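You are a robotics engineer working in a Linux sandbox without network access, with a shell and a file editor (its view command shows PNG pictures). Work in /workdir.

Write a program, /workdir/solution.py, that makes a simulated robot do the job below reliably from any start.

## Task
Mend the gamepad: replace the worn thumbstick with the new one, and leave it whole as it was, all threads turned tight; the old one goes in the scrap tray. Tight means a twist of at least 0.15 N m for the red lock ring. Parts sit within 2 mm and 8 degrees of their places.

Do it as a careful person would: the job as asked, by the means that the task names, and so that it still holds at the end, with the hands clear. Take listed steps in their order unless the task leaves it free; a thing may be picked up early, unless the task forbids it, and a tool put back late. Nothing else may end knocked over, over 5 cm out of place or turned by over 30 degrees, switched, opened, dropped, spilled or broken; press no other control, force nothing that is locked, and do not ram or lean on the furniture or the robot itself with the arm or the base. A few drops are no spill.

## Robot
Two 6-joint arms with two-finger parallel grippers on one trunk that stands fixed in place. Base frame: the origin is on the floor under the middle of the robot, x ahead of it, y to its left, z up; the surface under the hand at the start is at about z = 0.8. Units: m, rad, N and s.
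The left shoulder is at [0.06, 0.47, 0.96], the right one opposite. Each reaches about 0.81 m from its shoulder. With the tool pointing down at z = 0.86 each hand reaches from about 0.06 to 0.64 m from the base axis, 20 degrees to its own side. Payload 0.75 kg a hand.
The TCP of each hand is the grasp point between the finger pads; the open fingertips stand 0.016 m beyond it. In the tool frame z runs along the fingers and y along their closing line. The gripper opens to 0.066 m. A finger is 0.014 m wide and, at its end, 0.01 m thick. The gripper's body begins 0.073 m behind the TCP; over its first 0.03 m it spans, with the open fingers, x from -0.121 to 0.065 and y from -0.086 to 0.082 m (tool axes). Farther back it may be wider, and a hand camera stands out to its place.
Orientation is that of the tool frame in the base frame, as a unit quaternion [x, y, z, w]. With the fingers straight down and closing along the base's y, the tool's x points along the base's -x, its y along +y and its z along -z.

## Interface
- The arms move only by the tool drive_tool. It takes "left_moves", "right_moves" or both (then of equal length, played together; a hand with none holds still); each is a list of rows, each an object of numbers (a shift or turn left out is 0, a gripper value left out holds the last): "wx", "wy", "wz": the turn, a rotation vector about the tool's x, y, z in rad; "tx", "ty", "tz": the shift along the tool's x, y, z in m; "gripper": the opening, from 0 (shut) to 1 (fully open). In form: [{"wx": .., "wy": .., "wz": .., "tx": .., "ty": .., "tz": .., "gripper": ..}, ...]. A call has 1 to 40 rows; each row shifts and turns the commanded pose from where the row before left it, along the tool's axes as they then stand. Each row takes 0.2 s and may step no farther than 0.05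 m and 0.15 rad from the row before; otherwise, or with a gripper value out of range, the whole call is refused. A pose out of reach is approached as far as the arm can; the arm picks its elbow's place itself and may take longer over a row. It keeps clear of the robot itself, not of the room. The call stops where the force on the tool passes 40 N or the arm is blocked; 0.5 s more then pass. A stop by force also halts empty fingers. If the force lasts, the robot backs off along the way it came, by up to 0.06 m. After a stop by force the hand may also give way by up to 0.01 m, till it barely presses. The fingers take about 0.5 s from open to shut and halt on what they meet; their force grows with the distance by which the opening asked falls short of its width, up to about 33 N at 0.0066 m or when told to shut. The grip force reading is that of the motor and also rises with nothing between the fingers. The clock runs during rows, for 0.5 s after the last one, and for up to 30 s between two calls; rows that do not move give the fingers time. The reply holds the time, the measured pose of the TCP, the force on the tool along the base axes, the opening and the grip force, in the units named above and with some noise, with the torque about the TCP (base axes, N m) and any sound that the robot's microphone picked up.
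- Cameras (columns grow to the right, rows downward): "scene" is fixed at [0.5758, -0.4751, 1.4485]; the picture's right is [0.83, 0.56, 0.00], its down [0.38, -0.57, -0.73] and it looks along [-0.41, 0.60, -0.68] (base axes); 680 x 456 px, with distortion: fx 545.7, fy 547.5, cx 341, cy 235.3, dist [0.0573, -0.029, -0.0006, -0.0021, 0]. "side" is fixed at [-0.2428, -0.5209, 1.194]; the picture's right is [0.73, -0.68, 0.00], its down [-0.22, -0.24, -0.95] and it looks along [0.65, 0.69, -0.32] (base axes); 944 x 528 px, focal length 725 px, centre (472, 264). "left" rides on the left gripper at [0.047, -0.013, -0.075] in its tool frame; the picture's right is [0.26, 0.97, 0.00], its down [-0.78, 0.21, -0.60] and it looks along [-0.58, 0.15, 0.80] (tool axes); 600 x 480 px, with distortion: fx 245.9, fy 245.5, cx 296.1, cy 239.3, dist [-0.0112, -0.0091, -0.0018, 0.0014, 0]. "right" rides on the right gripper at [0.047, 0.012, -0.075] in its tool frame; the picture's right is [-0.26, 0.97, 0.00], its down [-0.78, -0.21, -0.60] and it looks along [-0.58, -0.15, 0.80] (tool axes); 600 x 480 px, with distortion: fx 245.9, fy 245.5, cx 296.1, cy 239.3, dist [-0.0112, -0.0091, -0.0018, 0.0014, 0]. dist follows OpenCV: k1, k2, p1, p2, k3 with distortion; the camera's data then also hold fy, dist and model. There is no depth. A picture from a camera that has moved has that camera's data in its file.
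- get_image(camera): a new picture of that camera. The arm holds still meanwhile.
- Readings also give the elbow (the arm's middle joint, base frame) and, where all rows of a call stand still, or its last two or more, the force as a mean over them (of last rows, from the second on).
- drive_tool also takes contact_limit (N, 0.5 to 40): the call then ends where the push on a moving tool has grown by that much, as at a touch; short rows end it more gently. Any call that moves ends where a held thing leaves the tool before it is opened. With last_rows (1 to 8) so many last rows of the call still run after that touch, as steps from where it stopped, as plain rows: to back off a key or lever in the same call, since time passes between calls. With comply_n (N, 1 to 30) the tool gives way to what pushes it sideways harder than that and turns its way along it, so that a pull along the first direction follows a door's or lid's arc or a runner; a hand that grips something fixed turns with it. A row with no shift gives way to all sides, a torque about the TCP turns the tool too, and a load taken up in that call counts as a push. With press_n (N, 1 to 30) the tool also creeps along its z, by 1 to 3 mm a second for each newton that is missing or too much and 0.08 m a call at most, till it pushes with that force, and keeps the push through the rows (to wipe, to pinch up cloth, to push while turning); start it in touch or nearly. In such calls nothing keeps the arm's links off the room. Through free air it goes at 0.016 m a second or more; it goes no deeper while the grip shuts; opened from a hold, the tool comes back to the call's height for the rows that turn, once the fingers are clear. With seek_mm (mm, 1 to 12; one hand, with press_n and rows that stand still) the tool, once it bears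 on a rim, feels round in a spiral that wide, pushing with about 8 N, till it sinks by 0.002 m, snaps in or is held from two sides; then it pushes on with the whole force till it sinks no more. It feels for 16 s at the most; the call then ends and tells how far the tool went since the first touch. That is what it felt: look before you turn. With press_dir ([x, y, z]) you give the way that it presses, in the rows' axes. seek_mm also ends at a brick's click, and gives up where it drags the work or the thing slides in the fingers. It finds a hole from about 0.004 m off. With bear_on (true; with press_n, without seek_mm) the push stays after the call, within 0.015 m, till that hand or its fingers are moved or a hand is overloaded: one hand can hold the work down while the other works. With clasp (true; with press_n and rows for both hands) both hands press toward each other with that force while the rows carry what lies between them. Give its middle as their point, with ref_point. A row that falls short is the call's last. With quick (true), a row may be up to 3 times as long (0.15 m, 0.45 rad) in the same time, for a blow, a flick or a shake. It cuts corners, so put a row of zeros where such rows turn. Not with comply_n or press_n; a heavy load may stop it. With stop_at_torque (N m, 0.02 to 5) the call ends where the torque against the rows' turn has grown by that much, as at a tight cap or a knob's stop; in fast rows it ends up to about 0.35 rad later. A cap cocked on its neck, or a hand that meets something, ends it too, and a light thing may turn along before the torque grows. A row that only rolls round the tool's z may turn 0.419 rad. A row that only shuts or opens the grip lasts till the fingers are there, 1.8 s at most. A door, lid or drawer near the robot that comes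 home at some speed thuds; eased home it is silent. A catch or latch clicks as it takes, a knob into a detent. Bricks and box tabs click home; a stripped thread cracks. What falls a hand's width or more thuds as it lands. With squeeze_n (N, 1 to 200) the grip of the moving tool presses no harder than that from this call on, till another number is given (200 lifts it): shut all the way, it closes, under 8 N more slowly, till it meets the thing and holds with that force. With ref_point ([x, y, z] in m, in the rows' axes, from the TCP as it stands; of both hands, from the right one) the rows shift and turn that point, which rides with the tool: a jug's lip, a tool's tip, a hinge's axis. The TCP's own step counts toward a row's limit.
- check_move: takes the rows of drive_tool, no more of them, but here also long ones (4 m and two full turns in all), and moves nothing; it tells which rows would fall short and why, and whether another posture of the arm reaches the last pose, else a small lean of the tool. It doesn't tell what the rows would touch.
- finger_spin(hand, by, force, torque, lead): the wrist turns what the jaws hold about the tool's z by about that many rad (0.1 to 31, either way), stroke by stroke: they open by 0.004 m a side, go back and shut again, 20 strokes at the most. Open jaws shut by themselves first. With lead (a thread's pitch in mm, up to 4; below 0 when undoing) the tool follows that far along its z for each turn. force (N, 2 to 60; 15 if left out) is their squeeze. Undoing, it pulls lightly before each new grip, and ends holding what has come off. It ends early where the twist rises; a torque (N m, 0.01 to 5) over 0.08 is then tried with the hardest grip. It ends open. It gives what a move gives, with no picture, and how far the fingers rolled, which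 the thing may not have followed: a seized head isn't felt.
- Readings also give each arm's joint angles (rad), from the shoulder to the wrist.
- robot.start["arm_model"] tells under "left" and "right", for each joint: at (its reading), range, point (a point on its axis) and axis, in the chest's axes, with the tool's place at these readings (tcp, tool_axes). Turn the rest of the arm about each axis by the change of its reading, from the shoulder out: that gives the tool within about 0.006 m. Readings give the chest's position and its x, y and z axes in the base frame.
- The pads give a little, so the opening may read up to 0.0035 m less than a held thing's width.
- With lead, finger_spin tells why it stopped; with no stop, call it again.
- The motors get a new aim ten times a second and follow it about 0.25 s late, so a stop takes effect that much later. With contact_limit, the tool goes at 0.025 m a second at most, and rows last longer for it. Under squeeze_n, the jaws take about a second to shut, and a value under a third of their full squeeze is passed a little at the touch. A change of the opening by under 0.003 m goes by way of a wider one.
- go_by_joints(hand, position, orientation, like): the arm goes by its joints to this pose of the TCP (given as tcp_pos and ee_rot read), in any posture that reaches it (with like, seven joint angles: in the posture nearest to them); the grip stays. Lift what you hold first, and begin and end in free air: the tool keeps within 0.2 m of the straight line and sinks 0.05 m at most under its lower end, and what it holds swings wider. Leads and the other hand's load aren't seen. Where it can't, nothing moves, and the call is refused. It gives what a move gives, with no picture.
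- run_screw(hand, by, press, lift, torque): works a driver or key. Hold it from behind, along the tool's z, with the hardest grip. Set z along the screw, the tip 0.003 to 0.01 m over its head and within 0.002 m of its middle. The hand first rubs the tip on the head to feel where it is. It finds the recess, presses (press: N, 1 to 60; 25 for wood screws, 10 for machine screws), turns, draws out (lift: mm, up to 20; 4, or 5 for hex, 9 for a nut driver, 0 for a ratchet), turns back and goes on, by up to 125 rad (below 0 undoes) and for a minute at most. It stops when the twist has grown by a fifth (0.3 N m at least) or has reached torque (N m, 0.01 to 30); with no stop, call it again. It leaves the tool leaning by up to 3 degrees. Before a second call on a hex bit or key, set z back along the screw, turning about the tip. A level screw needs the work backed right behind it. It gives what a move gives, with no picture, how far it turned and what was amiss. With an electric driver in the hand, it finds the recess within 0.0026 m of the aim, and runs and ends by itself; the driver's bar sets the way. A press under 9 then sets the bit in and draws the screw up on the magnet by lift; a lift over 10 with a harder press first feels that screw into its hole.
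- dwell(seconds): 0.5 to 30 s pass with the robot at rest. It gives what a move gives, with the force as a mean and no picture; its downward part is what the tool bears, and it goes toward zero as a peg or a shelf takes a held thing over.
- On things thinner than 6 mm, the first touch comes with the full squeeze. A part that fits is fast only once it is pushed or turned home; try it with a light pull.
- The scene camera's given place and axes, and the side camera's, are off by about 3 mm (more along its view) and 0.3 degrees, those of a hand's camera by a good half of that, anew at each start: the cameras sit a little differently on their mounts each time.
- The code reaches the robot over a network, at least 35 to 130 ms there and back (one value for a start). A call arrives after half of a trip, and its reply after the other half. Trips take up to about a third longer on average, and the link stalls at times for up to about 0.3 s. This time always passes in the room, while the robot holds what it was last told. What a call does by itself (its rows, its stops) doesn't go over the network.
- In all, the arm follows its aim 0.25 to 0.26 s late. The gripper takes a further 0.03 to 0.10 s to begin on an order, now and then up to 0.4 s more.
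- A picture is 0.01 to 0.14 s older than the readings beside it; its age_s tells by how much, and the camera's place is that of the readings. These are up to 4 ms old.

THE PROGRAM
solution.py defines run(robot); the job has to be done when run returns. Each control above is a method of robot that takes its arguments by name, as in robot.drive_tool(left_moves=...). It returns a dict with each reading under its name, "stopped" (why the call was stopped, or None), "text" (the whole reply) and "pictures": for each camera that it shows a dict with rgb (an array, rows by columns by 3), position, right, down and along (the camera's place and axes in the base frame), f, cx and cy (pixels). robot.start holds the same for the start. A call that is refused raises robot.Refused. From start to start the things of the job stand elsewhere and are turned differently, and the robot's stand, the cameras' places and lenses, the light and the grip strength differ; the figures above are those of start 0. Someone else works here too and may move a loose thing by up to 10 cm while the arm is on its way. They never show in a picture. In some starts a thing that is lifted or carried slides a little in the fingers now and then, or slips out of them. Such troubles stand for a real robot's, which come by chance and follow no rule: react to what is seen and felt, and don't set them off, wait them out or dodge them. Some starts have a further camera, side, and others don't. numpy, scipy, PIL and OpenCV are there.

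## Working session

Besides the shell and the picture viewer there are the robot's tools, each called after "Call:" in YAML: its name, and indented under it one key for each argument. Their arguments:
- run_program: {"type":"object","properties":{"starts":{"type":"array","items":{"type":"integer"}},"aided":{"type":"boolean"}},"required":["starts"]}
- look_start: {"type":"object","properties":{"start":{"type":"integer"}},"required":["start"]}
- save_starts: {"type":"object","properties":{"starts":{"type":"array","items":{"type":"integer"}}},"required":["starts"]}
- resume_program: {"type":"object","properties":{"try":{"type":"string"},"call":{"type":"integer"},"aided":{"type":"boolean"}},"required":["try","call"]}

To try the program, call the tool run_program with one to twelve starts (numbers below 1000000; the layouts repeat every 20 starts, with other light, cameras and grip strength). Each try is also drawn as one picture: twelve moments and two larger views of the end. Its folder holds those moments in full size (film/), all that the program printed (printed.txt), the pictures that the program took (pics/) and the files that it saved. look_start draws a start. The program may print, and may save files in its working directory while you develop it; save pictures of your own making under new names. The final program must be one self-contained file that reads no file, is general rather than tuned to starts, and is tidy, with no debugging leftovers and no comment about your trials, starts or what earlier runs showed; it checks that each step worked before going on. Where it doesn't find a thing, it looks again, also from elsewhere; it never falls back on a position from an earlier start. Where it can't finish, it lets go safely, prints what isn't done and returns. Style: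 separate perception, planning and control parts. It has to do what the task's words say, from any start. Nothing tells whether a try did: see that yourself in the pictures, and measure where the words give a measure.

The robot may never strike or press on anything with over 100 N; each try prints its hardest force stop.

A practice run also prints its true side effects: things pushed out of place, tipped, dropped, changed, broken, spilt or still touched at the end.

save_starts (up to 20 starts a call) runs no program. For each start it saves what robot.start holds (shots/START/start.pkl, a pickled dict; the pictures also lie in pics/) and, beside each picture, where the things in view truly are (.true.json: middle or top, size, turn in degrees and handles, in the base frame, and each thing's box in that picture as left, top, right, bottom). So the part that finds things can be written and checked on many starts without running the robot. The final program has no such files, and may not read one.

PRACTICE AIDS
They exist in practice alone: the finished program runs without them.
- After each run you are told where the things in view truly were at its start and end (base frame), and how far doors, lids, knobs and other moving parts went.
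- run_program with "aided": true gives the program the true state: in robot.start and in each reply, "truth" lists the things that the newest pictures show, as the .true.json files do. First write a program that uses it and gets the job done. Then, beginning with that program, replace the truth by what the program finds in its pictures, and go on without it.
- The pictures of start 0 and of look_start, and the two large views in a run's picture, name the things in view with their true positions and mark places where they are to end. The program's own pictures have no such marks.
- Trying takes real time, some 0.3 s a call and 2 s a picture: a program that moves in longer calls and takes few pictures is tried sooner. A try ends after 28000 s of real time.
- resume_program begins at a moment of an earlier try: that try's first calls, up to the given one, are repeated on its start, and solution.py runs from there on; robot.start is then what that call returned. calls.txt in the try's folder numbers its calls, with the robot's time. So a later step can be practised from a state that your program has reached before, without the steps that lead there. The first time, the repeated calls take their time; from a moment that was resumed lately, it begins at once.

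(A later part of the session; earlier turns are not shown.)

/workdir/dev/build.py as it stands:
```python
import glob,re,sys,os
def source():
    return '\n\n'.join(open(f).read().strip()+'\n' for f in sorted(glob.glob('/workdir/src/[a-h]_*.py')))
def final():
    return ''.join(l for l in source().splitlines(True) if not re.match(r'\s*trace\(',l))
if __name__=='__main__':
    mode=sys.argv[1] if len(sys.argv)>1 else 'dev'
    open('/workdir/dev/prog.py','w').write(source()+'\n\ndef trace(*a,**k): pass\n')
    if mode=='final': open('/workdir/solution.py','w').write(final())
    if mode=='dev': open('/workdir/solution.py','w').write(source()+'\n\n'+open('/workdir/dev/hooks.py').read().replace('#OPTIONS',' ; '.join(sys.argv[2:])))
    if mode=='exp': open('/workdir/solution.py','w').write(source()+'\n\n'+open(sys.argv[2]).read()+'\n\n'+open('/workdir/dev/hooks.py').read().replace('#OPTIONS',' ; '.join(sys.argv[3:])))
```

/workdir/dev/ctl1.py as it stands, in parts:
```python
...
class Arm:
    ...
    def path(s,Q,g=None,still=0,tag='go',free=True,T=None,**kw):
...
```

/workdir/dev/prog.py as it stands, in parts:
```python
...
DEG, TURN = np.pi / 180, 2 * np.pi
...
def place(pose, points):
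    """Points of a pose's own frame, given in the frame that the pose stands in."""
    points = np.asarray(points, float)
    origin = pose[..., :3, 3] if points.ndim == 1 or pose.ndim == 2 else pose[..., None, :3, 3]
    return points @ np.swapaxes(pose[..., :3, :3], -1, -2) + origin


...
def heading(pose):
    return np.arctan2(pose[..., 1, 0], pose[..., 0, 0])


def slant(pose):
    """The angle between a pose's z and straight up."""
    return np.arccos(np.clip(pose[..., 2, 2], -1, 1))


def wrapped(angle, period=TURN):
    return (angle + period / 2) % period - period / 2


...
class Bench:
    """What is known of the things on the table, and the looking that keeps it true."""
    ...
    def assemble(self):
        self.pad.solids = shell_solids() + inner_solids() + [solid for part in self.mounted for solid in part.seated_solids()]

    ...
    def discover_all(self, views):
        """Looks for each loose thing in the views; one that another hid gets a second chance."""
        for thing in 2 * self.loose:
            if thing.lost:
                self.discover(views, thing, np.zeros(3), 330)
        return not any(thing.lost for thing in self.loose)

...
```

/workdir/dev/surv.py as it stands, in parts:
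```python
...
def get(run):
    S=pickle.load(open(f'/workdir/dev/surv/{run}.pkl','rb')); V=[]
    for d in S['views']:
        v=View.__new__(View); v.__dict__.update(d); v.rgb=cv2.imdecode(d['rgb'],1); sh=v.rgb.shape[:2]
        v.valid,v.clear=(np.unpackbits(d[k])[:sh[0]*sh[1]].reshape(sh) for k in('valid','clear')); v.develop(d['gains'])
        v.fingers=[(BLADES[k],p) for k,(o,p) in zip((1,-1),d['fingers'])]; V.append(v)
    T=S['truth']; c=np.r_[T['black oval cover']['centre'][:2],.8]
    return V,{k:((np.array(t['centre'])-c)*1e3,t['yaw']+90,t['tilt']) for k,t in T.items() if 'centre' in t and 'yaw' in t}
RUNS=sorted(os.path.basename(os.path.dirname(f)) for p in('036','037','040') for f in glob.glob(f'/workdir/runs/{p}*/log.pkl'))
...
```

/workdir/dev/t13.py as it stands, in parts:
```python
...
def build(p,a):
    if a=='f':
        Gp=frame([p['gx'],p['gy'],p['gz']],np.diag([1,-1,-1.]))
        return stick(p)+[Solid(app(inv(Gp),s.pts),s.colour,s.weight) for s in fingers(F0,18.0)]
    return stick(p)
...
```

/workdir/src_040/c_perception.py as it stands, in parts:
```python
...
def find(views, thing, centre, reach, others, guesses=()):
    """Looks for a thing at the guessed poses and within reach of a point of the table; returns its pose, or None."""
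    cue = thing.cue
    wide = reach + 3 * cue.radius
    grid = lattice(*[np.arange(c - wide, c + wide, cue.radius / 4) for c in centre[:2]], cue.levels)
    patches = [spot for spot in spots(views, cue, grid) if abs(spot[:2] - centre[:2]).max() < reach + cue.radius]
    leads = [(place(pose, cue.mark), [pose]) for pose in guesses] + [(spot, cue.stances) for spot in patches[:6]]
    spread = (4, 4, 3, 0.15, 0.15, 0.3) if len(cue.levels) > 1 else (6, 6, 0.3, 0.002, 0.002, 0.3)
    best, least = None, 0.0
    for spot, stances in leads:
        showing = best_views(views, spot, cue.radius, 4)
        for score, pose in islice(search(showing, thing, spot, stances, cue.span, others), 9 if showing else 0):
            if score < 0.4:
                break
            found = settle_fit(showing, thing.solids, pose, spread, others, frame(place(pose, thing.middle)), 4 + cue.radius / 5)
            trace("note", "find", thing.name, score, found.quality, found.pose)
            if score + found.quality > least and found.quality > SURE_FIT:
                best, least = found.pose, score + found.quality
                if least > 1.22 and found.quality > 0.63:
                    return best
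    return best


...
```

```bash
cd /workdir && sed -i 's/showing = best_views(views, spot, cue.radius, 4)/showing = best_views(views, spot, cue.radius, 6)/' src/c_perception.py && python dev/build.py lib && cat > dev/z4.py <<'E'
import sys; sys.path.insert(0,'/workdir/dev')
from surv import *
NAMES={'repair card':'repair card','scrap tray':'scrap tray','block':'spare part block','new thumbstick':'new thumbstick'}
for r in RUNS[int(sys.argv[1])::2]:
    V,T=get(r); out=[]
    B=Bench(None); B.pad.lost=False; B.assemble()
    notes=[]
    prog.trace=lambda *a: notes.append(a)
    t=time.time(); B.discover_all(V)
    for th in B.loose:
        c=T[NAMES[th.name]]; mine=[n for n in notes if n[2]==th.name]
        if th.lost: out.append(f'{th.name} LOST'); continue
        n=[n for n in mine if n[5] is th.pose or np.allclose(n[5],th.pose)][0]
        out.append(f'{th.name[:5]} {n[3]:.2f}/{n[4]:.2f} d{norm((place(th.pose,th.middle)-c[0])):.1f} h{wrapped(heading(th.pose)/DEG-c[1],90):.0f} t{slant(th.pose)/DEG:.0f}/{c[2]} n{len(mine)}')
    print(r[4:],' | '.join(out),round(time.time()-t))
E
OMP_NUM_THREADS=1 python dev/z4.py 0 > /tmp/a0 2>&1 & cd /workdir; sleep 3; OMP_NUM_THREADS=1 python dev/z4.py 1 > /tmp/a1 2>&1; wait; sort /tmp/a0 /tmp/a1
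```

```text
start101 repai 0.56/0.72 d2.4 h-0 t0/0 n1 | scrap 0.66/0.77 d1.7 h-0 t0/0 n1 | block 0.60/0.69 d0.3 h-0 t0/0 n1 | new t 0.56/0.73 d0.5 h0 t1/0 n1 5
start102 repai 0.63/0.66 d2.1 h-0 t0/0 n1 | scrap 0.66/0.64 d1.0 h0 t0/0 n1 | block 0.57/0.69 d0.2 h0 t0/0 n1 | new t 0.56/0.78 d1.1 h41 t89/90 n1 7
start108 repai 0.56/0.68 d1.9 h0 t0/0 n1 | scrap 0.72/0.61 d1.7 h-1 t0/0 n4 | block 0.48/0.63 d0.4 h0 t0/0 n6 | new t 0.74/0.89 d1.8 h-0 t1/0 n1 10
start111 repai 0.60/0.69 d3.3 h0 t0/0 n1 | scrap 0.68/0.70 d1.9 h-0 t0/0 n1 | block 0.56/0.72 d0.8 h0 t0/0 n1 | new t 0.73/0.86 d2.2 h-0 t0/0 n1 4
start112 repai 0.59/0.71 d1.4 h-0 t0/0 n1 | scrap 0.70/0.64 d2.7 h1 t0/0 n1 | block 0.56/0.72 d0.3 h0 t0/0 n1 | new t 0.56/0.83 d1.4 h3 t1/0 n1 6
start125 repai 0.60/0.71 d2.1 h-0 t0/0 n1 | scrap 0.65/0.65 d1.2 h-1 t0/0 n1 | block 0.48/0.67 d0.4 h0 t0/0 n5 | new t 0.69/0.72 d1.4 h-0 t1/0 n1 7
start126 repai 0.62/0.71 d1.6 h1 t0/0 n1 | scrap 0.69/0.61 d1.5 h0 t0/0 n4 | block 0.52/0.69 d0.1 h0 t0/0 n2 | new t 0.66/0.77 d1.3 h-1 t2/0 n1 7
start127 repai 0.62/0.71 d1.5 h-0 t0/0 n1 | scrap 0.66/0.75 d2.1 h0 t0/0 n1 | block 0.62/0.69 d0.2 h-0 t0/0 n1 | new t 0.66/0.83 d1.6 h1 t0/0 n1 5
start129 repai 0.59/0.71 d2.2 h-0 t0/0 n1 | scrap 0.65/0.73 d1.5 h0 t0/0 n1 | block 0.53/0.69 d0.1 h0 t0/0 n1 | new t 0.72/0.73 d1.5 h-4 t1/0 n1 6
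start130 repai 0.54/0.64 d1.9 h0 t0/0 n10 | scrap 0.68/0.61 d0.8 h0 t0/0 n4 | block 0.54/0.69 d0.3 h-0 t0/0 n1 | new t 0.65/0.81 d1.8 h-0 t1/0 n1 13
start138 repai 0.64/0.66 d2.2 h1 t0/0 n1 | scrap 0.63/0.65 d1.6 h-2 t0/0 n1 | block 0.56/0.70 d0.2 h-0 t0/0 n1 | new t 0.65/0.86 d1.0 h0 t1/0 n1 5
start139 repai 0.60/0.64 d2.2 h0 t0/0 n1 | scrap 0.65/0.67 d2.2 h-0 t0/0 n1 | block 0.50/0.71 d0.4 h-0 t0/0 n6 | new t 0.75/0.77 d0.6 h1 t53/56 n3 9
start143 repai 0.57/0.72 d1.2 h1 t0/0 n1 | scrap 0.66/0.77 d1.4 h0 t0/0 n1 | block 0.54/0.74 d0.5 h0 t0/0 n1 | new t 0.66/0.79 d0.6 h27 t1/0 n1 7
start144 repai 0.63/0.79 d2.6 h0 t0/0 n1 | scrap 0.67/0.80 d2.8 h0 t0/0 n1 | block 0.54/0.74 d0.1 h0 t0/0 n1 | new t 0.64/0.80 d1.1 h-3 t2/0 n1 6
start145 repai 0.70/0.67 d2.3 h0 t0/0 n1 | scrap 0.66/0.62 d1.7 h-2 t0/0 n4 | block 0.53/0.71 d0.2 h0 t0/0 n1 | new t 0.70/0.79 d1.1 h-1 t1/0 n1 8
start147 repai 0.59/0.75 d2.8 h-0 t0/0 n1 | scrap 0.65/0.80 d2.1 h-0 t0/0 n1 | block 0.54/0.68 d0.5 h-0 t0/0 n1 | new t 0.65/0.81 d1.5 h1 t0/0 n1 7
start151 repai 0.53/0.90 d1.9 h0 t0/0 n1 | scrap 0.68/0.70 d2.4 h-0 t0/0 n1 | block 0.50/0.67 d0.3 h0 t0/0 n4 | new t 0.73/0.91 d2.0 h-0 t1/0 n1 6
start154 repai 0.54/0.71 d2.3 h0 t0/0 n1 | scrap 0.73/0.79 d2.3 h0 t0/0 n1 | block 0.52/0.70 d0.5 h0 t0/0 n3 | new t 0.71/0.80 d0.9 h0 t1/0 n1 8
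start155 repai 0.58/0.74 d1.7 h1 t0/0 n1 | scrap 0.65/0.75 d2.5 h0 t0/0 n1 | block 0.58/0.79 d0.2 h0 t0/0 n1 | new t 0.72/0.76 d1.2 h1 t1/0 n1 6
start156 repai 0.60/0.73 d1.3 h1 t0/0 n1 | scrap 0.69/0.81 d1.4 h-0 t0/0 n1 | block 0.49/0.60 d0.6 h0 t0/0 n3 | new t 0.63/0.78 d1.6 h31 t86/90 n2 11
start159 repai 0.64/0.66 d2.3 h0 t0/0 n1 | scrap 0.66/0.67 d2.4 h0 t0/0 n1 | block 0.46/0.73 d0.6 h0 t0/0 n4 | new t 0.69/0.69 d0.9 h-3 t53/56 n3 11
start162 repai 0.63/0.68 d2.0 h-0 t0/0 n1 | scrap 0.66/0.63 d2.8 h-0 t0/0 n4 | block 0.57/0.77 d0.2 h0 t0/0 n1 | new t 0.59/0.76 d0.7 h2 t89/90 n1 6
start169 repai 0.61/0.74 d0.9 h1 t0/0 n1 | scrap 0.68/0.73 d2.6 h0 t0/0 n1 | block 0.58/0.78 d0.2 h0 t0/0 n1 | new t 0.72/0.87 d1.3 h-1 t1/0 n1 6
start170 repai 0.63/0.67 d2.1 h0 t0/0 n1 | scrap 0.66/0.70 d1.6 h0 t0/0 n1 | block 0.55/0.73 d0.1 h-0 t0/0 n1 | new t 0.67/0.82 d1.5 h2 t1/0 n1 7
```

```bash
cd /workdir && python dev/build.py dev && cp -r src src_041 && python - <<'E'
import sys; sys.path.insert(0,'dev')
import build; open('dev/src041.py','w').write(build.source())
E
```

```text
(no output)
```

Call:
run_program:
  starts: [200,201,202,203,204,205,206,207,208,209,210,211]
  aided: true

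```text
start 200: the program ran to its end; ended at 769 s after 625 calls; force stops 0; side effects: none; picture: runs/041_start200/film.png
truly, at the start (base frame, m): new thumbstick middle [0.384, 0.216, 0.82], turned 3.0 degrees; red lock ring middle [0.363, 0.121, 0.835], turned -90.0 degrees; black oval cover middle [0.363, 0.095, 0.837], turned -90.0 degrees; worn thumbstick middle [0.363, 0.121, 0.836], turned -90.0 degrees; pad scrap top [0.332, -0.153, 0.804], turned -90.0 degrees; spare part block middle [0.325, -0.057, 0.806], turned -90.0 degrees; repair card middle [0.444, -0.117, 0.85], turned -97.0 degrees; white gamepad middle [0.367, 0.095, 0.826], turned -90.0 degrees; scrap tray middle [0.332, -0.153, 0.811], turned -90.0 degrees; steel parts dish middle [0.6, -0.13, 0.821], turned -90.0 degrees; white trackball middle [0.47, 0.285, 0.818], turned -114.0 degrees; blue parts tray middle [0.47, 0.285, 0.808], turned -114.0 degrees; white battery cell middle [0.679, 0.0, 0.807], turned -90.0 degrees; cell tester key middle [0.688, 0.092, 0.818], slid to -0.0 (shut 0.0, open 0.002); purple battery cell middle [0.709, 0.0, 0.807], turned -90.0 degrees; kitchen scale tare button middle [0.564, 0.335, 0.819], slid to -0.0 (shut 0.0, open 0.002)
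truly, at the end (base frame, m): new thumbstick middle [0.364, 0.121, 0.836], turned -95.0 degrees; red lock ring middle [0.364, 0.121, 0.835], turned -179.0 degrees; black oval cover middle [0.363, 0.095, 0.837], turned -92.0 degrees; worn thumbstick middle [0.335, -0.148, 0.814], turned 110.0 degrees; pad scrap top [0.334, -0.15, 0.804], turned -90.0 degrees; white trackball middle [0.47, 0.285, 0.818], turned -114.0 degrees; blue parts tray middle [0.47, 0.285, 0.808], turned -114.0 degrees; scrap tray middle [0.334, -0.15, 0.811], turned -90.0 degrees; kitchen scale tare button middle [0.564, 0.335, 0.819], slid to -0.0 (shut 0.0, open 0.002); white gamepad middle [0.367, 0.094, 0.826], turned -93.0 degrees; repair card middle [0.444, -0.117, 0.85], turned -97.0 degrees; spare part block middle [0.325, -0.057, 0.806], turned -90.0 degrees
truly, parts that move: cell tester key slides from 0 (shut) to 2 (open) mm: -0 at the start, -0 to -0 on the way, -0 at the end; kitchen scale tare button slides from 0 (shut) to 2 (open) mm: -0 at the start, -0 to -0 on the way, -0 at the end; sprung contact slides from 0 (shut) to 5 (open) mm: -0 at the start, -0 to -0 on the way, -0 at the end
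The gamepad is mended.
calls 625 pics 92 real 1208 cpu 57 sim 768.9

start 201: the program ran to its end; ended at 697 s after 526 calls; force stops 0; side effects: none; picture: runs/041_start201/film.png
truly, at the start (base frame, m): new thumbstick middle [0.22, -0.003, 0.82], turned -125.0 degrees; red lock ring middle [0.313, 0.121, 0.835], turned -90.0 degrees; black oval cover middle [0.313, 0.095, 0.837], turned -90.0 degrees; worn thumbstick middle [0.313, 0.121, 0.836], turned -90.0 degrees; pad scrap top [0.282, -0.153, 0.804], turned -90.0 degrees; spare part block middle [0.275, -0.057, 0.806], turned -90.0 degrees; repair card middle [0.404, -0.109, 0.85], turned -84.0 degrees; scrap tray middle [0.282, -0.153, 0.811], turned -90.0 degrees; white gamepad middle [0.317, 0.095, 0.826], turned -90.0 degrees; white trackball middle [0.333, 0.306, 0.818], turned -95.0 degrees; blue parts tray middle [0.333, 0.306, 0.808], turned -95.0 degrees; kitchen scale tare button middle [0.514, 0.335, 0.819], slid to -0.0 (shut 0.0, open 0.002); steel parts dish middle [0.55, -0.13, 0.821], turned -90.0 degrees; grey resin ball cup middle [0.62, 0.22, 0.806], turned -90.0 degrees; cell tester key middle [0.638, 0.092, 0.818], slid to -0.0 (shut 0.0, open 0.002)
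truly, at the end (base frame, m): new thumbstick middle [0.313, 0.122, 0.836], turned -90.0 degrees; red lock ring middle [0.313, 0.122, 0.835], turned 134.0 degrees; black oval cover middle [0.312, 0.096, 0.837], turned -90.0 degrees; worn thumbstick middle [0.271, -0.139, 0.814], turned 125.0 degrees; pad scrap top [0.284, -0.151, 0.804], turned -90.0 degrees; white trackball middle [0.333, 0.306, 0.818], turned -95.0 degrees; blue parts tray middle [0.333, 0.306, 0.808], turned -95.0 degrees; scrap tray middle [0.284, -0.151, 0.811], turned -90.0 degrees; kitchen scale tare button middle [0.514, 0.335, 0.819], slid to -0.0 (shut 0.0, open 0.002); repair card middle [0.404, -0.109, 0.85], turned -84.0 degrees; white gamepad middle [0.316, 0.096, 0.826], turned -91.0 degrees; spare part block middle [0.275, -0.057, 0.806], turned -90.0 degrees; kitchen scale middle [0.6, 0.39, 0.809], turned -90.0 degrees; gamepad back shell middle [0.525, 0.637, 0.821], turned -90.0 degrees
truly, parts that move: kitchen scale tare button slides from 0 (shut) to 2 (open) mm: -0 at the start, -0 to -0 on the way, -0 at the end; cell tester key slides from 0 (shut) to 2 (open) mm: -0 at the start, -0 to -0 on the way, -0 at the end; sprung contact slides from 0 (shut) to 5 (open) mm: -0 at the start, -0 to -0 on the way, -0 at the end
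The gamepad is mended.
calls 526 pics 87 real 1113 cpu 53 sim 697.2

start 202: the program ran to its end; ended at 986 s after 945 calls; force stops 0; side effects: none; picture: runs/041_start202/film.png
truly, at the start (base frame, m): new thumbstick middle [0.326, -0.065, 0.81], turned 124.0 degrees; red lock ring middle [0.313, 0.121, 0.835], turned -90.0 degrees; black oval cover middle [0.313, 0.095, 0.837], turned -90.0 degrees; worn thumbstick middle [0.313, 0.121, 0.836], turned -90.0 degrees; pad scrap top [0.282, -0.153, 0.804], turned -90.0 degrees; white gamepad middle [0.317, 0.095, 0.826], turned -90.0 degrees; white trackball middle [0.346, 0.311, 0.818], turned -64.0 degrees; blue parts tray middle [0.346, 0.311, 0.808], turned -64.0 degrees; spare part block middle [0.275, -0.057, 0.806], turned -90.0 degrees; repair card middle [0.396, -0.115, 0.85], turned -92.0 degrees; kitchen scale tare button middle [0.514, 0.335, 0.819], slid to -0.0 (shut 0.0, open 0.002); scrap tray middle [0.282, -0.153, 0.811], turned -90.0 degrees; grey resin ball cup middle [0.62, 0.22, 0.806], turned -90.0 degrees; cell tester key middle [0.638, 0.092, 0.818], slid to -0.0 (shut 0.0, open 0.002); sprung contact middle [0.669, 0.145, 0.824], slid to -0.0 (shut 0.0, open 0.005); kitchen scale middle [0.6, 0.39, 0.809], turned -90.0 degrees
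truly, at the end (base frame, m): new thumbstick middle [0.491, -0.01, 0.81], turned -178.0 degrees; red lock ring middle [0.284, 0.245, 0.804], turned -107.0 degrees; black oval cover middle [0.449, 0.124, 0.806], turned -90.0 degrees; worn thumbstick middle [0.272, -0.142, 0.814], turned 124.0 degrees; pad scrap top [0.283, -0.152, 0.804], turned -90.0 degrees; white trackball middle [0.346, 0.311, 0.818], turned -64.0 degrees; blue parts tray middle [0.346, 0.311, 0.808], turned -64.0 degrees; scrap tray middle [0.283, -0.152, 0.811], turned -90.0 degrees; kitchen scale tare button middle [0.514, 0.335, 0.819], slid to -0.0 (shut 0.0, open 0.002); white gamepad middle [0.316, 0.096, 0.826], turned -89.0 degrees; repair card middle [0.396, -0.115, 0.85], turned -92.0 degrees; spare part block middle [0.275, -0.057, 0.806], turned -90.0 degrees; kitchen scale middle [0.6, 0.39, 0.809], turned -90.0 degrees; gamepad back shell middle [0.525, 0.637, 0.821], turned -90.0 degrees
truly, parts that move: kitchen scale tare button slides from 0 (shut) to 2 (open) mm: -0 at the start, -0 to -0 on the way, -0 at the end; cell tester key slides from 0 (shut) to 2 (open) mm: -0 at the start, -0 to -0 on the way, -0 at the end; sprung contact slides from 0 (shut) to 5 (open) mm: -0 at the start, -0 to -0 on the way, -0 at the end; top drawer slides from 0 (shut) to 315 (open) mm: 0 at the start, 0 to 0 on the way, 0 at the end
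plug in new stick: the new thumbstick stuck 9 mm over its place
plug in new stick: the new thumbstick stuck 8 mm over its place
plug in new stick: the new thumbstick stuck 8 mm over its place
plug in new stick: the new thumbstick stuck 8 mm over its place
plug in new stick: the new thumbstick stuck 7 mm over its place
plug in new stick: the new thumbstick stuck 7 mm over its place
plug in new stick: the new thumbstick stuck 9 mm over its place
plug in new stick: the new thumbstick stuck 8 mm over its place
plug in new stick: the new thumbstick stuck 8 mm over its place
Not done: plug in new stick, screw ring tight, press cover on.
calls 945 pics 217 real 1715 cpu 113 sim 985.6

start 203: the program ran to its end; ended at 688 s after 527 calls; force stops 0; side effects: none; picture: runs/041_start203/film.png
truly, at the start (base frame, m): new thumbstick middle [0.387, 0.081, 0.82], turned 93.0 degrees; red lock ring middle [0.413, 0.221, 0.835], turned -90.0 degrees; black oval cover middle [0.413, 0.195, 0.837], turned -90.0 degrees; worn thumbstick middle [0.413, 0.221, 0.836], turned -90.0 degrees; pad scrap top [0.382, -0.053, 0.804], turned -90.0 degrees; scrap tray middle [0.382, -0.053, 0.811], turned -90.0 degrees; spare part block middle [0.375, 0.043, 0.806], turned -90.0 degrees; repair card middle [0.499, -0.013, 0.85], turned -92.0 degrees; white gamepad middle [0.417, 0.195, 0.826], turned -90.0 degrees; steel parts dish middle [0.65, -0.03, 0.821], turned -90.0 degrees; white trackball middle [0.52, 0.374, 0.818], turned -118.0 degrees; blue parts tray middle [0.52, 0.374, 0.808], turned -118.0 degrees; white battery cell middle [0.729, 0.1, 0.807], turned -90.0 degrees
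truly, at the end (base frame, m): new thumbstick middle [0.413, 0.22, 0.836], turned 89.0 degrees; red lock ring middle [0.413, 0.221, 0.835], turned 145.0 degrees; black oval cover middle [0.412, 0.195, 0.837], turned -91.0 degrees; worn thumbstick middle [0.382, -0.054, 0.824], turned -91.0 degrees; pad scrap top [0.382, -0.053, 0.804], turned -90.0 degrees; white gamepad middle [0.416, 0.194, 0.826], turned -91.0 degrees; white trackball middle [0.52, 0.374, 0.818], turned -118.0 degrees; blue parts tray middle [0.52, 0.374, 0.808], turned -118.0 degrees; kitchen scale tare button middle [0.614, 0.435, 0.819], slid to -0.0 (shut 0.0, open 0.002)
truly, parts that move: kitchen scale tare button slides from 0 (shut) to 2 (open) mm: -0 at the start, -0 to -0 on the way, -0 at the end; cell tester key slides from 0 (shut) to 2 (open) mm: -0 at the start, -0 to -0 on the way, -0 at the end; sprung contact slides from 0 (shut) to 5 (open) mm: -0 at the start, -0 to -0 on the way, -0 at the end
The gamepad is mended.
calls 527 pics 86 real 1078 cpu 47 sim 688.4

start 204: the program ran to its end; ended at 846 s after 653 calls; force stops 0; side effects: none; picture: runs/041_start204/film.png
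truly, at the start (base frame, m): new thumbstick middle [0.342, -0.071, 0.82], turned -45.0 degrees; red lock ring middle [0.413, 0.071, 0.835], turned -90.0 degrees; black oval cover middle [0.413, 0.045, 0.837], turned -90.0 degrees; worn thumbstick middle [0.413, 0.071, 0.836], turned -90.0 degrees; pad scrap top [0.382, -0.203, 0.804], turned -90.0 degrees; scrap tray middle [0.382, -0.203, 0.811], turned -90.0 degrees; spare part block middle [0.375, -0.107, 0.806], turned -90.0 degrees; repair card middle [0.504, -0.16, 0.85], turned -90.0 degrees; white gamepad middle [0.417, 0.045, 0.826], turned -90.0 degrees; white trackball middle [0.497, 0.199, 0.818], turned -89.0 degrees; blue parts tray middle [0.497, 0.199, 0.808], turned -89.0 degrees; steel parts dish middle [0.65, -0.18, 0.821], turned -90.0 degrees
truly, at the end (base frame, m): new thumbstick middle [0.413, 0.071, 0.836], turned -92.0 degrees; red lock ring middle [0.413, 0.071, 0.835], turned 110.0 degrees; black oval cover middle [0.413, 0.045, 0.837], turned -92.0 degrees; worn thumbstick middle [0.384, -0.203, 0.824], turned -65.0 degrees; pad scrap top [0.383, -0.203, 0.804], turned -90.0 degrees; scrap tray middle [0.383, -0.203, 0.811], turned -90.0 degrees; spare part block middle [0.375, -0.107, 0.806], turned -90.0 degrees; white trackball middle [0.497, 0.199, 0.818], turned -89.0 degrees; blue parts tray middle [0.497, 0.199, 0.808], turned -89.0 degrees; repair card middle [0.504, -0.16, 0.85], turned -90.0 degrees
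truly, parts that move: cell tester key slides from 0 (shut) to 2 (open) mm: -0 at the start, -0 to -0 on the way, -0 at the end; kitchen scale tare button slides from 0 (shut) to 2 (open) mm: -0 at the start, -0 to -0 on the way, -0 at the end; sprung contact slides from 0 (shut) to 5 (open) mm: -0 at the start, -0 to -0 on the way, -0 at the end
The gamepad is mended.
calls 653 pics 91 real 1261 cpu 58 sim 845.6

start 205: the program ran to its end; ended at 799 s after 643 calls; force stops 0; side effects: none; picture: runs/041_start205/film.png
truly, at the start (base frame, m): new thumbstick middle [0.237, 0.001, 0.82], turned -165.0 degrees; red lock ring middle [0.313, 0.071, 0.835], turned -90.0 degrees; black oval cover middle [0.313, 0.045, 0.837], turned -90.0 degrees; worn thumbstick middle [0.313, 0.071, 0.836], turned -90.0 degrees; pad scrap top [0.282, -0.203, 0.804], turned -90.0 degrees; white gamepad middle [0.317, 0.045, 0.826], turned -90.0 degrees; white trackball middle [0.437, 0.144, 0.818], turned -102.0 degrees; blue parts tray middle [0.437, 0.144, 0.808], turned -102.0 degrees; spare part block middle [0.275, -0.107, 0.806], turned -90.0 degrees; scrap tray middle [0.282, -0.203, 0.811], turned -90.0 degrees; repair card middle [0.402, -0.165, 0.85], turned -83.0 degrees; kitchen scale tare button middle [0.514, 0.285, 0.819], slid to -0.0 (shut 0.0, open 0.002); grey resin ball cup middle [0.62, 0.17, 0.806], turned -90.0 degrees; cell tester key middle [0.638, 0.042, 0.818], slid to -0.0 (shut 0.0, open 0.002); sprung contact middle [0.669, 0.095, 0.824], slid to -0.0 (shut 0.0, open 0.005); cell tester middle [0.66, 0.07, 0.814], turned -90.0 degrees
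truly, at the end (base frame, m): new thumbstick middle [0.313, 0.072, 0.836], turned 87.0 degrees; red lock ring middle [0.313, 0.072, 0.835], turned 121.0 degrees; black oval cover middle [0.313, 0.046, 0.837], turned -90.0 degrees; worn thumbstick middle [0.28, -0.19, 0.814], turned 84.0 degrees; pad scrap top [0.282, -0.203, 0.804], turned -90.0 degrees; scrap tray middle [0.282, -0.203, 0.811], turned -90.0 degrees; repair card middle [0.402, -0.165, 0.85], turned -83.0 degrees; kitchen scale tare button middle [0.514, 0.285, 0.819], slid to -0.0 (shut 0.0, open 0.002); spare part block middle [0.275, -0.107, 0.806], turned -90.0 degrees; right rear paddle middle [0.525, 0.546, 0.83], slid to -0.0 (shut 0.0, open 0.001); white trackball middle [0.437, 0.144, 0.818], turned -102.0 degrees; blue parts tray middle [0.437, 0.144, 0.808], turned -102.0 degrees; gamepad back shell middle [0.525, 0.587, 0.821], turned -90.0 degrees; left rear paddle middle [0.525, 0.627, 0.83], slid to -0.0 (shut 0.0, open 0.001); white gamepad middle [0.317, 0.046, 0.826], turned -91.0 degrees; kitchen scale middle [0.6, 0.34, 0.809], turned -90.0 degrees
truly, parts that move: kitchen scale tare button slides from 0 (shut) to 2 (open) mm: -0 at the start, -0 to -0 on the way, -0 at the end; cell tester key slides from 0 (shut) to 2 (open) mm: -0 at the start, -0 to -0 on the way, -0 at the end; sprung contact slides from 0 (shut) to 5 (open) mm: -0 at the start, -0 to -0 on the way, -0 at the end; right rear paddle slides from 0 (shut) to 1 (open) mm: -0 at the start, -0 to -0 on the way, -0 at the end; left rear paddle slides from 0 (shut) to 1 (open) mm: -0 at the start, -0 to -0 on the way, -0 at the end
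The gamepad is mended.
calls 643 pics 98 real 1309 cpu 65 sim 799.0

start 206: the program ran to its end; ended at 891 s after 655 calls; force stops 0; side effects: none; picture: runs/041_start206/film.png
truly, at the start (base frame, m): new thumbstick middle [0.279, 0.014, 0.82], turned -87.0 degrees; red lock ring middle [0.363, 0.021, 0.835], turned -90.0 degrees; black oval cover middle [0.363, -0.005, 0.837], turned -90.0 degrees; worn thumbstick middle [0.363, 0.021, 0.836], turned -90.0 degrees; pad scrap top [0.332, -0.253, 0.804], turned -90.0 degrees; white trackball middle [0.404, 0.183, 0.818], turned -71.0 degrees; blue parts tray middle [0.404, 0.183, 0.808], turned -71.0 degrees; repair card middle [0.453, -0.21, 0.85], turned -87.0 degrees; scrap tray middle [0.332, -0.253, 0.811], turned -90.0 degrees; white gamepad middle [0.367, -0.005, 0.826], turned -90.0 degrees; spare part block middle [0.325, -0.157, 0.806], turned -90.0 degrees; kitchen scale tare button middle [0.564, 0.235, 0.819], slid to -0.0 (shut 0.0, open 0.002); steel parts dish middle [0.6, -0.23, 0.821], turned -90.0 degrees; grey resin ball cup middle [0.67, 0.12, 0.806], turned -90.0 degrees; kitchen scale middle [0.65, 0.29, 0.809], turned -90.0 degrees; white battery cell middle [0.679, -0.1, 0.807], turned -90.0 degrees
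truly, at the end (base frame, m): new thumbstick middle [0.362, 0.022, 0.836], turned -91.0 degrees; red lock ring middle [0.362, 0.022, 0.835], turned -118.0 degrees; black oval cover middle [0.362, -0.004, 0.837], turned -89.0 degrees; worn thumbstick middle [0.333, -0.237, 0.814], turned 88.0 degrees; pad scrap top [0.332, -0.252, 0.804], turned -90.0 degrees; scrap tray middle [0.332, -0.252, 0.811], turned -90.0 degrees; spare part block middle [0.325, -0.157, 0.806], turned -90.0 degrees; white trackball middle [0.404, 0.183, 0.818], turned -71.0 degrees; repair card middle [0.453, -0.21, 0.85], turned -87.0 degrees; blue parts tray middle [0.404, 0.183, 0.808], turned -71.0 degrees; kitchen scale tare button middle [0.564, 0.235, 0.819], slid to -0.0 (shut 0.0, open 0.002); gamepad back shell middle [0.575, 0.537, 0.821], turned -90.0 degrees; left rear paddle middle [0.575, 0.577, 0.83], slid to -0.0 (shut 0.0, open 0.001)
truly, parts that move: kitchen scale tare button slides from 0 (shut) to 2 (open) mm: -0 at the start, -0 to -0 on the way, -0 at the end; left rear paddle slides from 0 (shut) to 1 (open) mm: -0 at the start, -0 to -0 on the way, -0 at the end; cell tester key slides from 0 (shut) to 2 (open) mm: -0 at the start, -0 to -0 on the way, -0 at the end; sprung contact slides from 0 (shut) to 5 (open) mm: -0 at the start, -0 to -0 on the way, -0 at the end; top drawer slides from 0 (shut) to 315 (open) mm: 0 at the start, 0 to 0 on the way, 0 at the end
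plug in new stick: the new thumbstick is not seen where it was
The gamepad is mended.
calls 655 pics 100 real 1361 cpu 72 sim 890.5

start 207: the program ran to its end; ended at 367 s after 249 calls; force stops 0; side effects: none; picture: runs/041_start207/film.png
truly, at the start (base frame, m): new thumbstick middle [0.233, 0.085, 0.82], turned 49.0 degrees; red lock ring middle [0.313, 0.171, 0.835], turned -90.0 degrees; black oval cover middle [0.313, 0.145, 0.837], turned -90.0 degrees; worn thumbstick middle [0.313, 0.171, 0.836], turned -90.0 degrees; pad scrap top [0.282, -0.103, 0.804], turned -90.0 degrees; spare part block middle [0.275, -0.007, 0.806], turned -90.0 degrees; repair card middle [0.387, -0.072, 0.85], turned -90.0 degrees; scrap tray middle [0.282, -0.103, 0.811], turned -90.0 degrees; white gamepad middle [0.317, 0.145, 0.826], turned -90.0 degrees; white trackball middle [0.43, 0.261, 0.818], turned -87.0 degrees; blue parts tray middle [0.43, 0.261, 0.808], turned -87.0 degrees; steel parts dish middle [0.55, -0.08, 0.821], turned -90.0 degrees; kitchen scale tare button middle [0.514, 0.385, 0.819], slid to -0.0 (shut 0.0, open 0.002); grey resin ball cup middle [0.62, 0.27, 0.806], turned -90.0 degrees; white battery cell middle [0.629, 0.05, 0.807], turned -90.0 degrees; cell tester key middle [0.638, 0.142, 0.818], slid to -0.0 (shut 0.0, open 0.002)
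truly, at the end (base frame, m): new thumbstick middle [0.233, 0.085, 0.82], turned 49.0 degrees; red lock ring middle [0.313, 0.171, 0.838], turned -119.0 degrees; black oval cover middle [0.449, 0.144, 0.806], turned -89.0 degrees; worn thumbstick middle [0.313, 0.17, 0.837], turned -92.0 degrees; pad scrap top [0.282, -0.103, 0.804], turned -90.0 degrees; white trackball middle [0.43, 0.261, 0.818], turned -87.0 degrees; blue parts tray middle [0.43, 0.261, 0.808], turned -87.0 degrees; white gamepad middle [0.316, 0.144, 0.826], turned -92.0 degrees; scrap tray middle [0.282, -0.103, 0.811], turned -90.0 degrees; repair card middle [0.387, -0.072, 0.85], turned -90.0 degrees; kitchen scale middle [0.6, 0.44, 0.809], turned -90.0 degrees
truly, parts that move: kitchen scale tare button slides from 0 (shut) to 2 (open) mm: -0 at the start, -0 to -0 on the way, -0 at the end; cell tester key slides from 0 (shut) to 2 (open) mm: -0 at the start, -0 to -0 on the way, -0 at the end; sprung contact slides from 0 (shut) to 5 (open) mm: -0 at the start, -0 to -0 on the way, -0 at the end
remove ring: the left arm has no clear way to the place
remove ring: the left arm has no clear way to the place
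remove ring: the left arm has no clear way to the place
remove ring: the left arm has no clear way to the place
remove ring: the left arm has no clear way to the place
remove ring: the left arm has no clear way to the place
remove ring: the left arm has no clear way to the place
remove ring: the left arm has no clear way to the place
remove ring: the left arm has no clear way to the place
Not done: remove ring, scrap worn stick, plug in new stick, screw ring tight, press cover on.
calls 249 pics 43 real 595 cpu 51 sim 366.5

start 208: the program ran to its end; ended at 136 s after 56 calls; force stops 0; side effects: none; picture: runs/041_start208/film.png
truly, at the start (base frame, m): new thumbstick middle [0.255, -0.1, 0.825], turned -80.0 degrees; red lock ring middle [0.313, 0.071, 0.835], turned -90.0 degrees; black oval cover middle [0.313, 0.045, 0.837], turned -90.0 degrees; worn thumbstick middle [0.313, 0.071, 0.836], turned -90.0 degrees; pad scrap top [0.282, -0.203, 0.804], turned -90.0 degrees; repair card middle [0.404, -0.16, 0.85], turned -90.0 degrees; scrap tray middle [0.282, -0.203, 0.811], turned -90.0 degrees; spare part block middle [0.255, -0.1, 0.806], turned -80.0 degrees; white gamepad middle [0.317, 0.045, 0.826], turned -90.0 degrees; white trackball middle [0.361, 0.188, 0.818], turned -103.0 degrees; blue parts tray middle [0.361, 0.188, 0.808], turned -103.0 degrees; steel parts dish middle [0.55, -0.18, 0.821], turned -90.0 degrees; kitchen scale tare button middle [0.514, 0.285, 0.819], slid to -0.0 (shut 0.0, open 0.002); white battery cell middle [0.629, -0.05, 0.807], turned -90.0 degrees; purple battery cell middle [0.659, -0.05, 0.807], turned -90.0 degrees; cell tester key middle [0.638, 0.042, 0.818], slid to -0.0 (shut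 0.0, open 0.002)
truly, at the end (base frame, m): new thumbstick middle [0.255, -0.1, 0.825], turned -80.0 degrees; red lock ring middle [0.313, 0.071, 0.835], turned -90.0 degrees; black oval cover middle [0.313, 0.045, 0.837], turned -90.0 degrees; worn thumbstick middle [0.313, 0.071, 0.836], turned -90.0 degrees; pad scrap top [0.282, -0.203, 0.804], turned -90.0 degrees; scrap tray middle [0.282, -0.203, 0.811], turned -90.0 degrees; white trackball middle [0.361, 0.188, 0.818], turned -103.0 degrees; blue parts tray middle [0.361, 0.188, 0.808], turned -103.0 degrees; repair card middle [0.404, -0.16, 0.85], turned -90.0 degrees; kitchen scale tare button middle [0.514, 0.285, 0.819], slid to -0.0 (shut 0.0, open 0.002); spare part block middle [0.255, -0.1, 0.806], turned -80.0 degrees; gamepad back shell middle [0.525, 0.587, 0.821], turned -90.0 degrees; left rear paddle middle [0.525, 0.627, 0.83], slid to -0.0 (shut 0.0, open 0.001); white gamepad middle [0.317, 0.045, 0.826], turned -90.0 degrees; kitchen scale middle [0.6, 0.34, 0.809], turned -90.0 degrees; steel parts dish middle [0.55, -0.18, 0.821], turned -90.0 degrees
truly, parts that move: kitchen scale tare button slides from 0 (shut) to 2 (open) mm: -0 at the start, -0 to -0 on the way, -0 at the end; cell tester key slides from 0 (shut) to 2 (open) mm: -0 at the start, -0 to -0 on the way, -0 at the end; left rear paddle slides from 0 (shut) to 1 (open) mm: -0 at the start, -0 to -0 on the way, -0 at the end; sprung contact slides from 0 (shut) to 5 (open) mm: -0 at the start, -0 to -0 on the way, -0 at the end
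remove cover: no hand can take the cover to its place
remove cover: no hand can take the cover to its place
remove cover: no hand can take the cover to its place
remove cover: no hand can take the cover to its place
remove cover: no hand can take the cover to its place
remove cover: no hand can take the cover to its place
remove cover: no hand can take the cover to its place
remove cover: no hand can take the cover to its place
remove cover: no hand can take the cover to its place
Not done: remove cover, remove ring, scrap worn stick, plug in new stick, screw ring tight, press cover on.
calls 56 pics 16 real 216 cpu 46 sim 136.2

start 209: the program ran to its end; ended at 819 s after 566 calls; force stops 0; side effects: none; picture: runs/041_start209/film.png
truly, at the start (base frame, m): new thumbstick middle [0.384, 0.223, 0.82], turned 54.0 degrees; red lock ring middle [0.363, 0.121, 0.835], turned -90.0 degrees; black oval cover middle [0.363, 0.095, 0.837], turned -90.0 degrees; worn thumbstick middle [0.363, 0.121, 0.836], turned -90.0 degrees; pad scrap top [0.332, -0.153, 0.804], turned -90.0 degrees; spare part block middle [0.325, -0.057, 0.806], turned -90.0 degrees; repair card middle [0.445, -0.109, 0.85], turned -86.0 degrees; scrap tray middle [0.332, -0.153, 0.811], turned -90.0 degrees; white gamepad middle [0.367, 0.095, 0.826], turned -90.0 degrees; white trackball middle [0.362, 0.292, 0.818], turned -102.0 degrees; blue parts tray middle [0.362, 0.292, 0.808], turned -102.0 degrees; steel parts dish middle [0.6, -0.13, 0.821], turned -90.0 degrees; white battery cell middle [0.679, 0.0, 0.807], turned -90.0 degrees; kitchen scale tare button middle [0.564, 0.335, 0.819], slid to -0.0 (shut 0.0, open 0.002); cell tester key middle [0.688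, 0.092, 0.818], slid to -0.0 (shut 0.0, open 0.002); purple battery cell middle [0.709, 0.0, 0.807], turned -90.0 degrees
truly, at the end (base frame, m): new thumbstick middle [0.364, 0.121, 0.836], turned 88.0 degrees; red lock ring middle [0.364, 0.121, 0.835], turned -173.0 degrees; black oval cover middle [0.433, 0.117, 0.822], turned -87.0 degrees; worn thumbstick middle [0.324, -0.141, 0.814], turned 118.0 degrees; pad scrap top [0.332, -0.152, 0.804], turned -90.0 degrees; white trackball middle [0.362, 0.292, 0.818], turned -102.0 degrees; blue parts tray middle [0.362, 0.292, 0.808], turned -102.0 degrees; scrap tray middle [0.332, -0.152, 0.811], turned -90.0 degrees; kitchen scale tare button middle [0.564, 0.335, 0.819], slid to -0.0 (shut 0.0, open 0.002); white gamepad middle [0.367, 0.094, 0.826], turned -93.0 degrees; repair card middle [0.445, -0.109, 0.85], turned -86.0 degrees; spare part block middle [0.325, -0.057, 0.806], turned -90.0 degrees
truly, parts that move: kitchen scale tare button slides from 0 (shut) to 2 (open) mm: -0 at the start, -0 to -0 on the way, -0 at the end; cell tester key slides from 0 (shut) to 2 (open) mm: -0 at the start, -0 to -0 on the way, -0 at the end; sprung contact slides from 0 (shut) to 5 (open) mm: -0 at the start, -0 to -0 on the way, -0 at the end; right rear paddle slides from 0 (shut) to 1 (open) mm: -0 at the start, -0 to -0 on the way, -0 at the end; curing time dial turns from 0 (shut) to 180 (open) degrees: 0 at the start, 0 to 0 on the way, 0 at the end
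press cover on: stopped in row 9 (left hand): the held thing left the tool; the commanded pose is now the measured one
press cover on: the cover was not found
press cover on: no hand can take the cover to its place
press cover on: no hand can take the cover to its place
press cover on: no hand can take the cover to its place
press cover on: no hand can take the cover to its place
press cover on: no hand can take the cover to its place
press cover on: no hand can take the cover to its place
press cover on: no hand can take the cover to its place
Not done: press cover on.
calls 566 pics 94 real 1313 cpu 93 sim 819.3

start 210: the program ran to its end; ended at 880 s after 664 calls; force stops 0; side effects: none; picture: runs/041_start210/film.png
truly, at the start (base frame, m): new thumbstick middle [0.247, -0.018, 0.82], turned 125.0 degrees; red lock ring middle [0.313, 0.121, 0.835], turned -90.0 degrees; black oval cover middle [0.313, 0.095, 0.837], turned -90.0 degrees; worn thumbstick middle [0.313, 0.121, 0.836], turned -90.0 degrees; pad scrap top [0.282, -0.153, 0.804], turned -90.0 degrees; spare part block middle [0.275, -0.057, 0.806], turned -90.0 degrees; scrap tray middle [0.282, -0.153, 0.811], turned -90.0 degrees; repair card middle [0.407, -0.112, 0.85], turned -92.0 degrees; white gamepad middle [0.317, 0.095, 0.826], turned -90.0 degrees; white trackball middle [0.44, 0.185, 0.818], turned -114.0 degrees; blue parts tray middle [0.44, 0.185, 0.808], turned -114.0 degrees; steel parts dish middle [0.55, -0.13, 0.821], turned -90.0 degrees; kitchen scale tare button middle [0.514, 0.335, 0.819], slid to -0.0 (shut 0.0, open 0.002); grey resin ball cup middle [0.62, 0.22, 0.806], turned -90.0 degrees; cell tester key middle [0.638, 0.092,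 0.818], slid to -0.0 (shut 0.0, open 0.002); white battery cell middle [0.629, 0.0, 0.807], turned -90.0 degrees
truly, at the end (base frame, m): new thumbstick middle [0.313, 0.122, 0.836], turned 87.0 degrees; red lock ring middle [0.313, 0.122, 0.835], turned -166.0 degrees; black oval cover middle [0.312, 0.096, 0.837], turned -91.0 degrees; worn thumbstick middle [0.282, -0.153, 0.824], turned -58.0 degrees; pad scrap top [0.281, -0.151, 0.804], turned -90.0 degrees; scrap tray middle [0.281, -0.151, 0.811], turned -90.0 degrees; kitchen scale tare button middle [0.514, 0.335, 0.819], slid to -0.0 (shut 0.0, open 0.002); white trackball middle [0.44, 0.185, 0.818], turned -114.0 degrees; blue parts tray middle [0.44, 0.185, 0.808], turned -114.0 degrees; white gamepad middle [0.316, 0.095, 0.826], turned -91.0 degrees; repair card middle [0.407, -0.112, 0.85], turned -92.0 degrees; spare part block middle [0.275, -0.057, 0.806], turned -90.0 degrees; kitchen scale middle [0.6, 0.39, 0.809], turned -90.0 degrees; gamepad back shell middle [0.525, 0.637, 0.821], turned -90.0 degrees
truly, parts that move: kitchen scale tare button slides from 0 (shut) to 2 (open) mm: -0 at the start, -0 to -0 on the way, -0 at the end; cell tester key slides from 0 (shut) to 2 (open) mm: -0 at the start, -0 to -0 on the way, -0 at the end; sprung contact slides from 0 (shut) to 5 (open) mm: -0 at the start, -0 to -0 on the way, -0 at the end
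The gamepad is mended.
calls 664 pics 97 real 1394 cpu 58 sim 879.8

start 211: the program ran to its end; ended at 854 s after 643 calls; force stops 0; side effects: none; picture: runs/041_start211/film.png
truly, at the start (base frame, m): new thumbstick middle [0.549, 0.056, 0.82], turned -82.0 degrees; red lock ring middle [0.413, 0.121, 0.835], turned -90.0 degrees; black oval cover middle [0.413, 0.095, 0.837], turned -90.0 degrees; worn thumbstick middle [0.413, 0.121, 0.836], turned -90.0 degrees; pad scrap top [0.382, -0.153, 0.804], turned -90.0 degrees; spare part block middle [0.375, -0.057, 0.806], turned -90.0 degrees; scrap tray middle [0.382, -0.153, 0.811], turned -90.0 degrees; repair card middle [0.501, -0.117, 0.85], turned -84.0 degrees; white gamepad middle [0.417, 0.095, 0.826], turned -90.0 degrees; steel parts dish middle [0.65, -0.13, 0.821], turned -90.0 degrees; white trackball middle [0.517, 0.282, 0.818], turned -56.0 degrees; blue parts tray middle [0.517, 0.282, 0.808], turned -56.0 degrees
truly, at the end (base frame, m): new thumbstick middle [0.413, 0.122, 0.836], turned -92.0 degrees; red lock ring middle [0.413, 0.122, 0.835], turned 85.0 degrees; black oval cover middle [0.413, 0.096, 0.837], turned -90.0 degrees; worn thumbstick middle [0.371, -0.149, 0.814], turned 119.0 degrees; pad scrap top [0.383, -0.152, 0.804], turned -90.0 degrees; scrap tray middle [0.383, -0.152, 0.811], turned -90.0 degrees; white trackball middle [0.517, 0.282, 0.818], turned -56.0 degrees; blue parts tray middle [0.517, 0.282, 0.808], turned -56.0 degrees; white gamepad middle [0.417, 0.096, 0.826], turned -90.0 degrees; repair card middle [0.501, -0.117, 0.85], turned -84.0 degrees; kitchen scale tare button middle [0.614, 0.335, 0.819], slid to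 -0.0 (shut 0.0, open 0.002); spare part block middle [0.375, -0.057, 0.806], turned -90.0 degrees
truly, parts that move: kitchen scale tare button slides from 0 (shut) to 2 (open) mm: -0 at the start, -0 to -0 on the way, -0 at the end; cell tester key slides from 0 (shut) to 2 (open) mm: -0 at the start, -0 to -0 on the way, -0 at the end; sprung contact slides from 0 (shut) to 5 (open) mm: -0 at the start, -0 to -0 on the way, -0 at the end; top drawer slides from 0 (shut) to 315 (open) mm: 0 at the start, 0 to 0 on the way, 0 at the end; left rear paddle slides from 0 (shut) to 1 (open) mm: -0 at the start, -0 to -0 on the way, -0 at the end
screw ring tight: no hand can take the lock ring to its place
press cover on: the cover is not seen where it was
The gamepad is mended.
calls 643 pics 98 real 1372 cpu 68 sim 854.3
```

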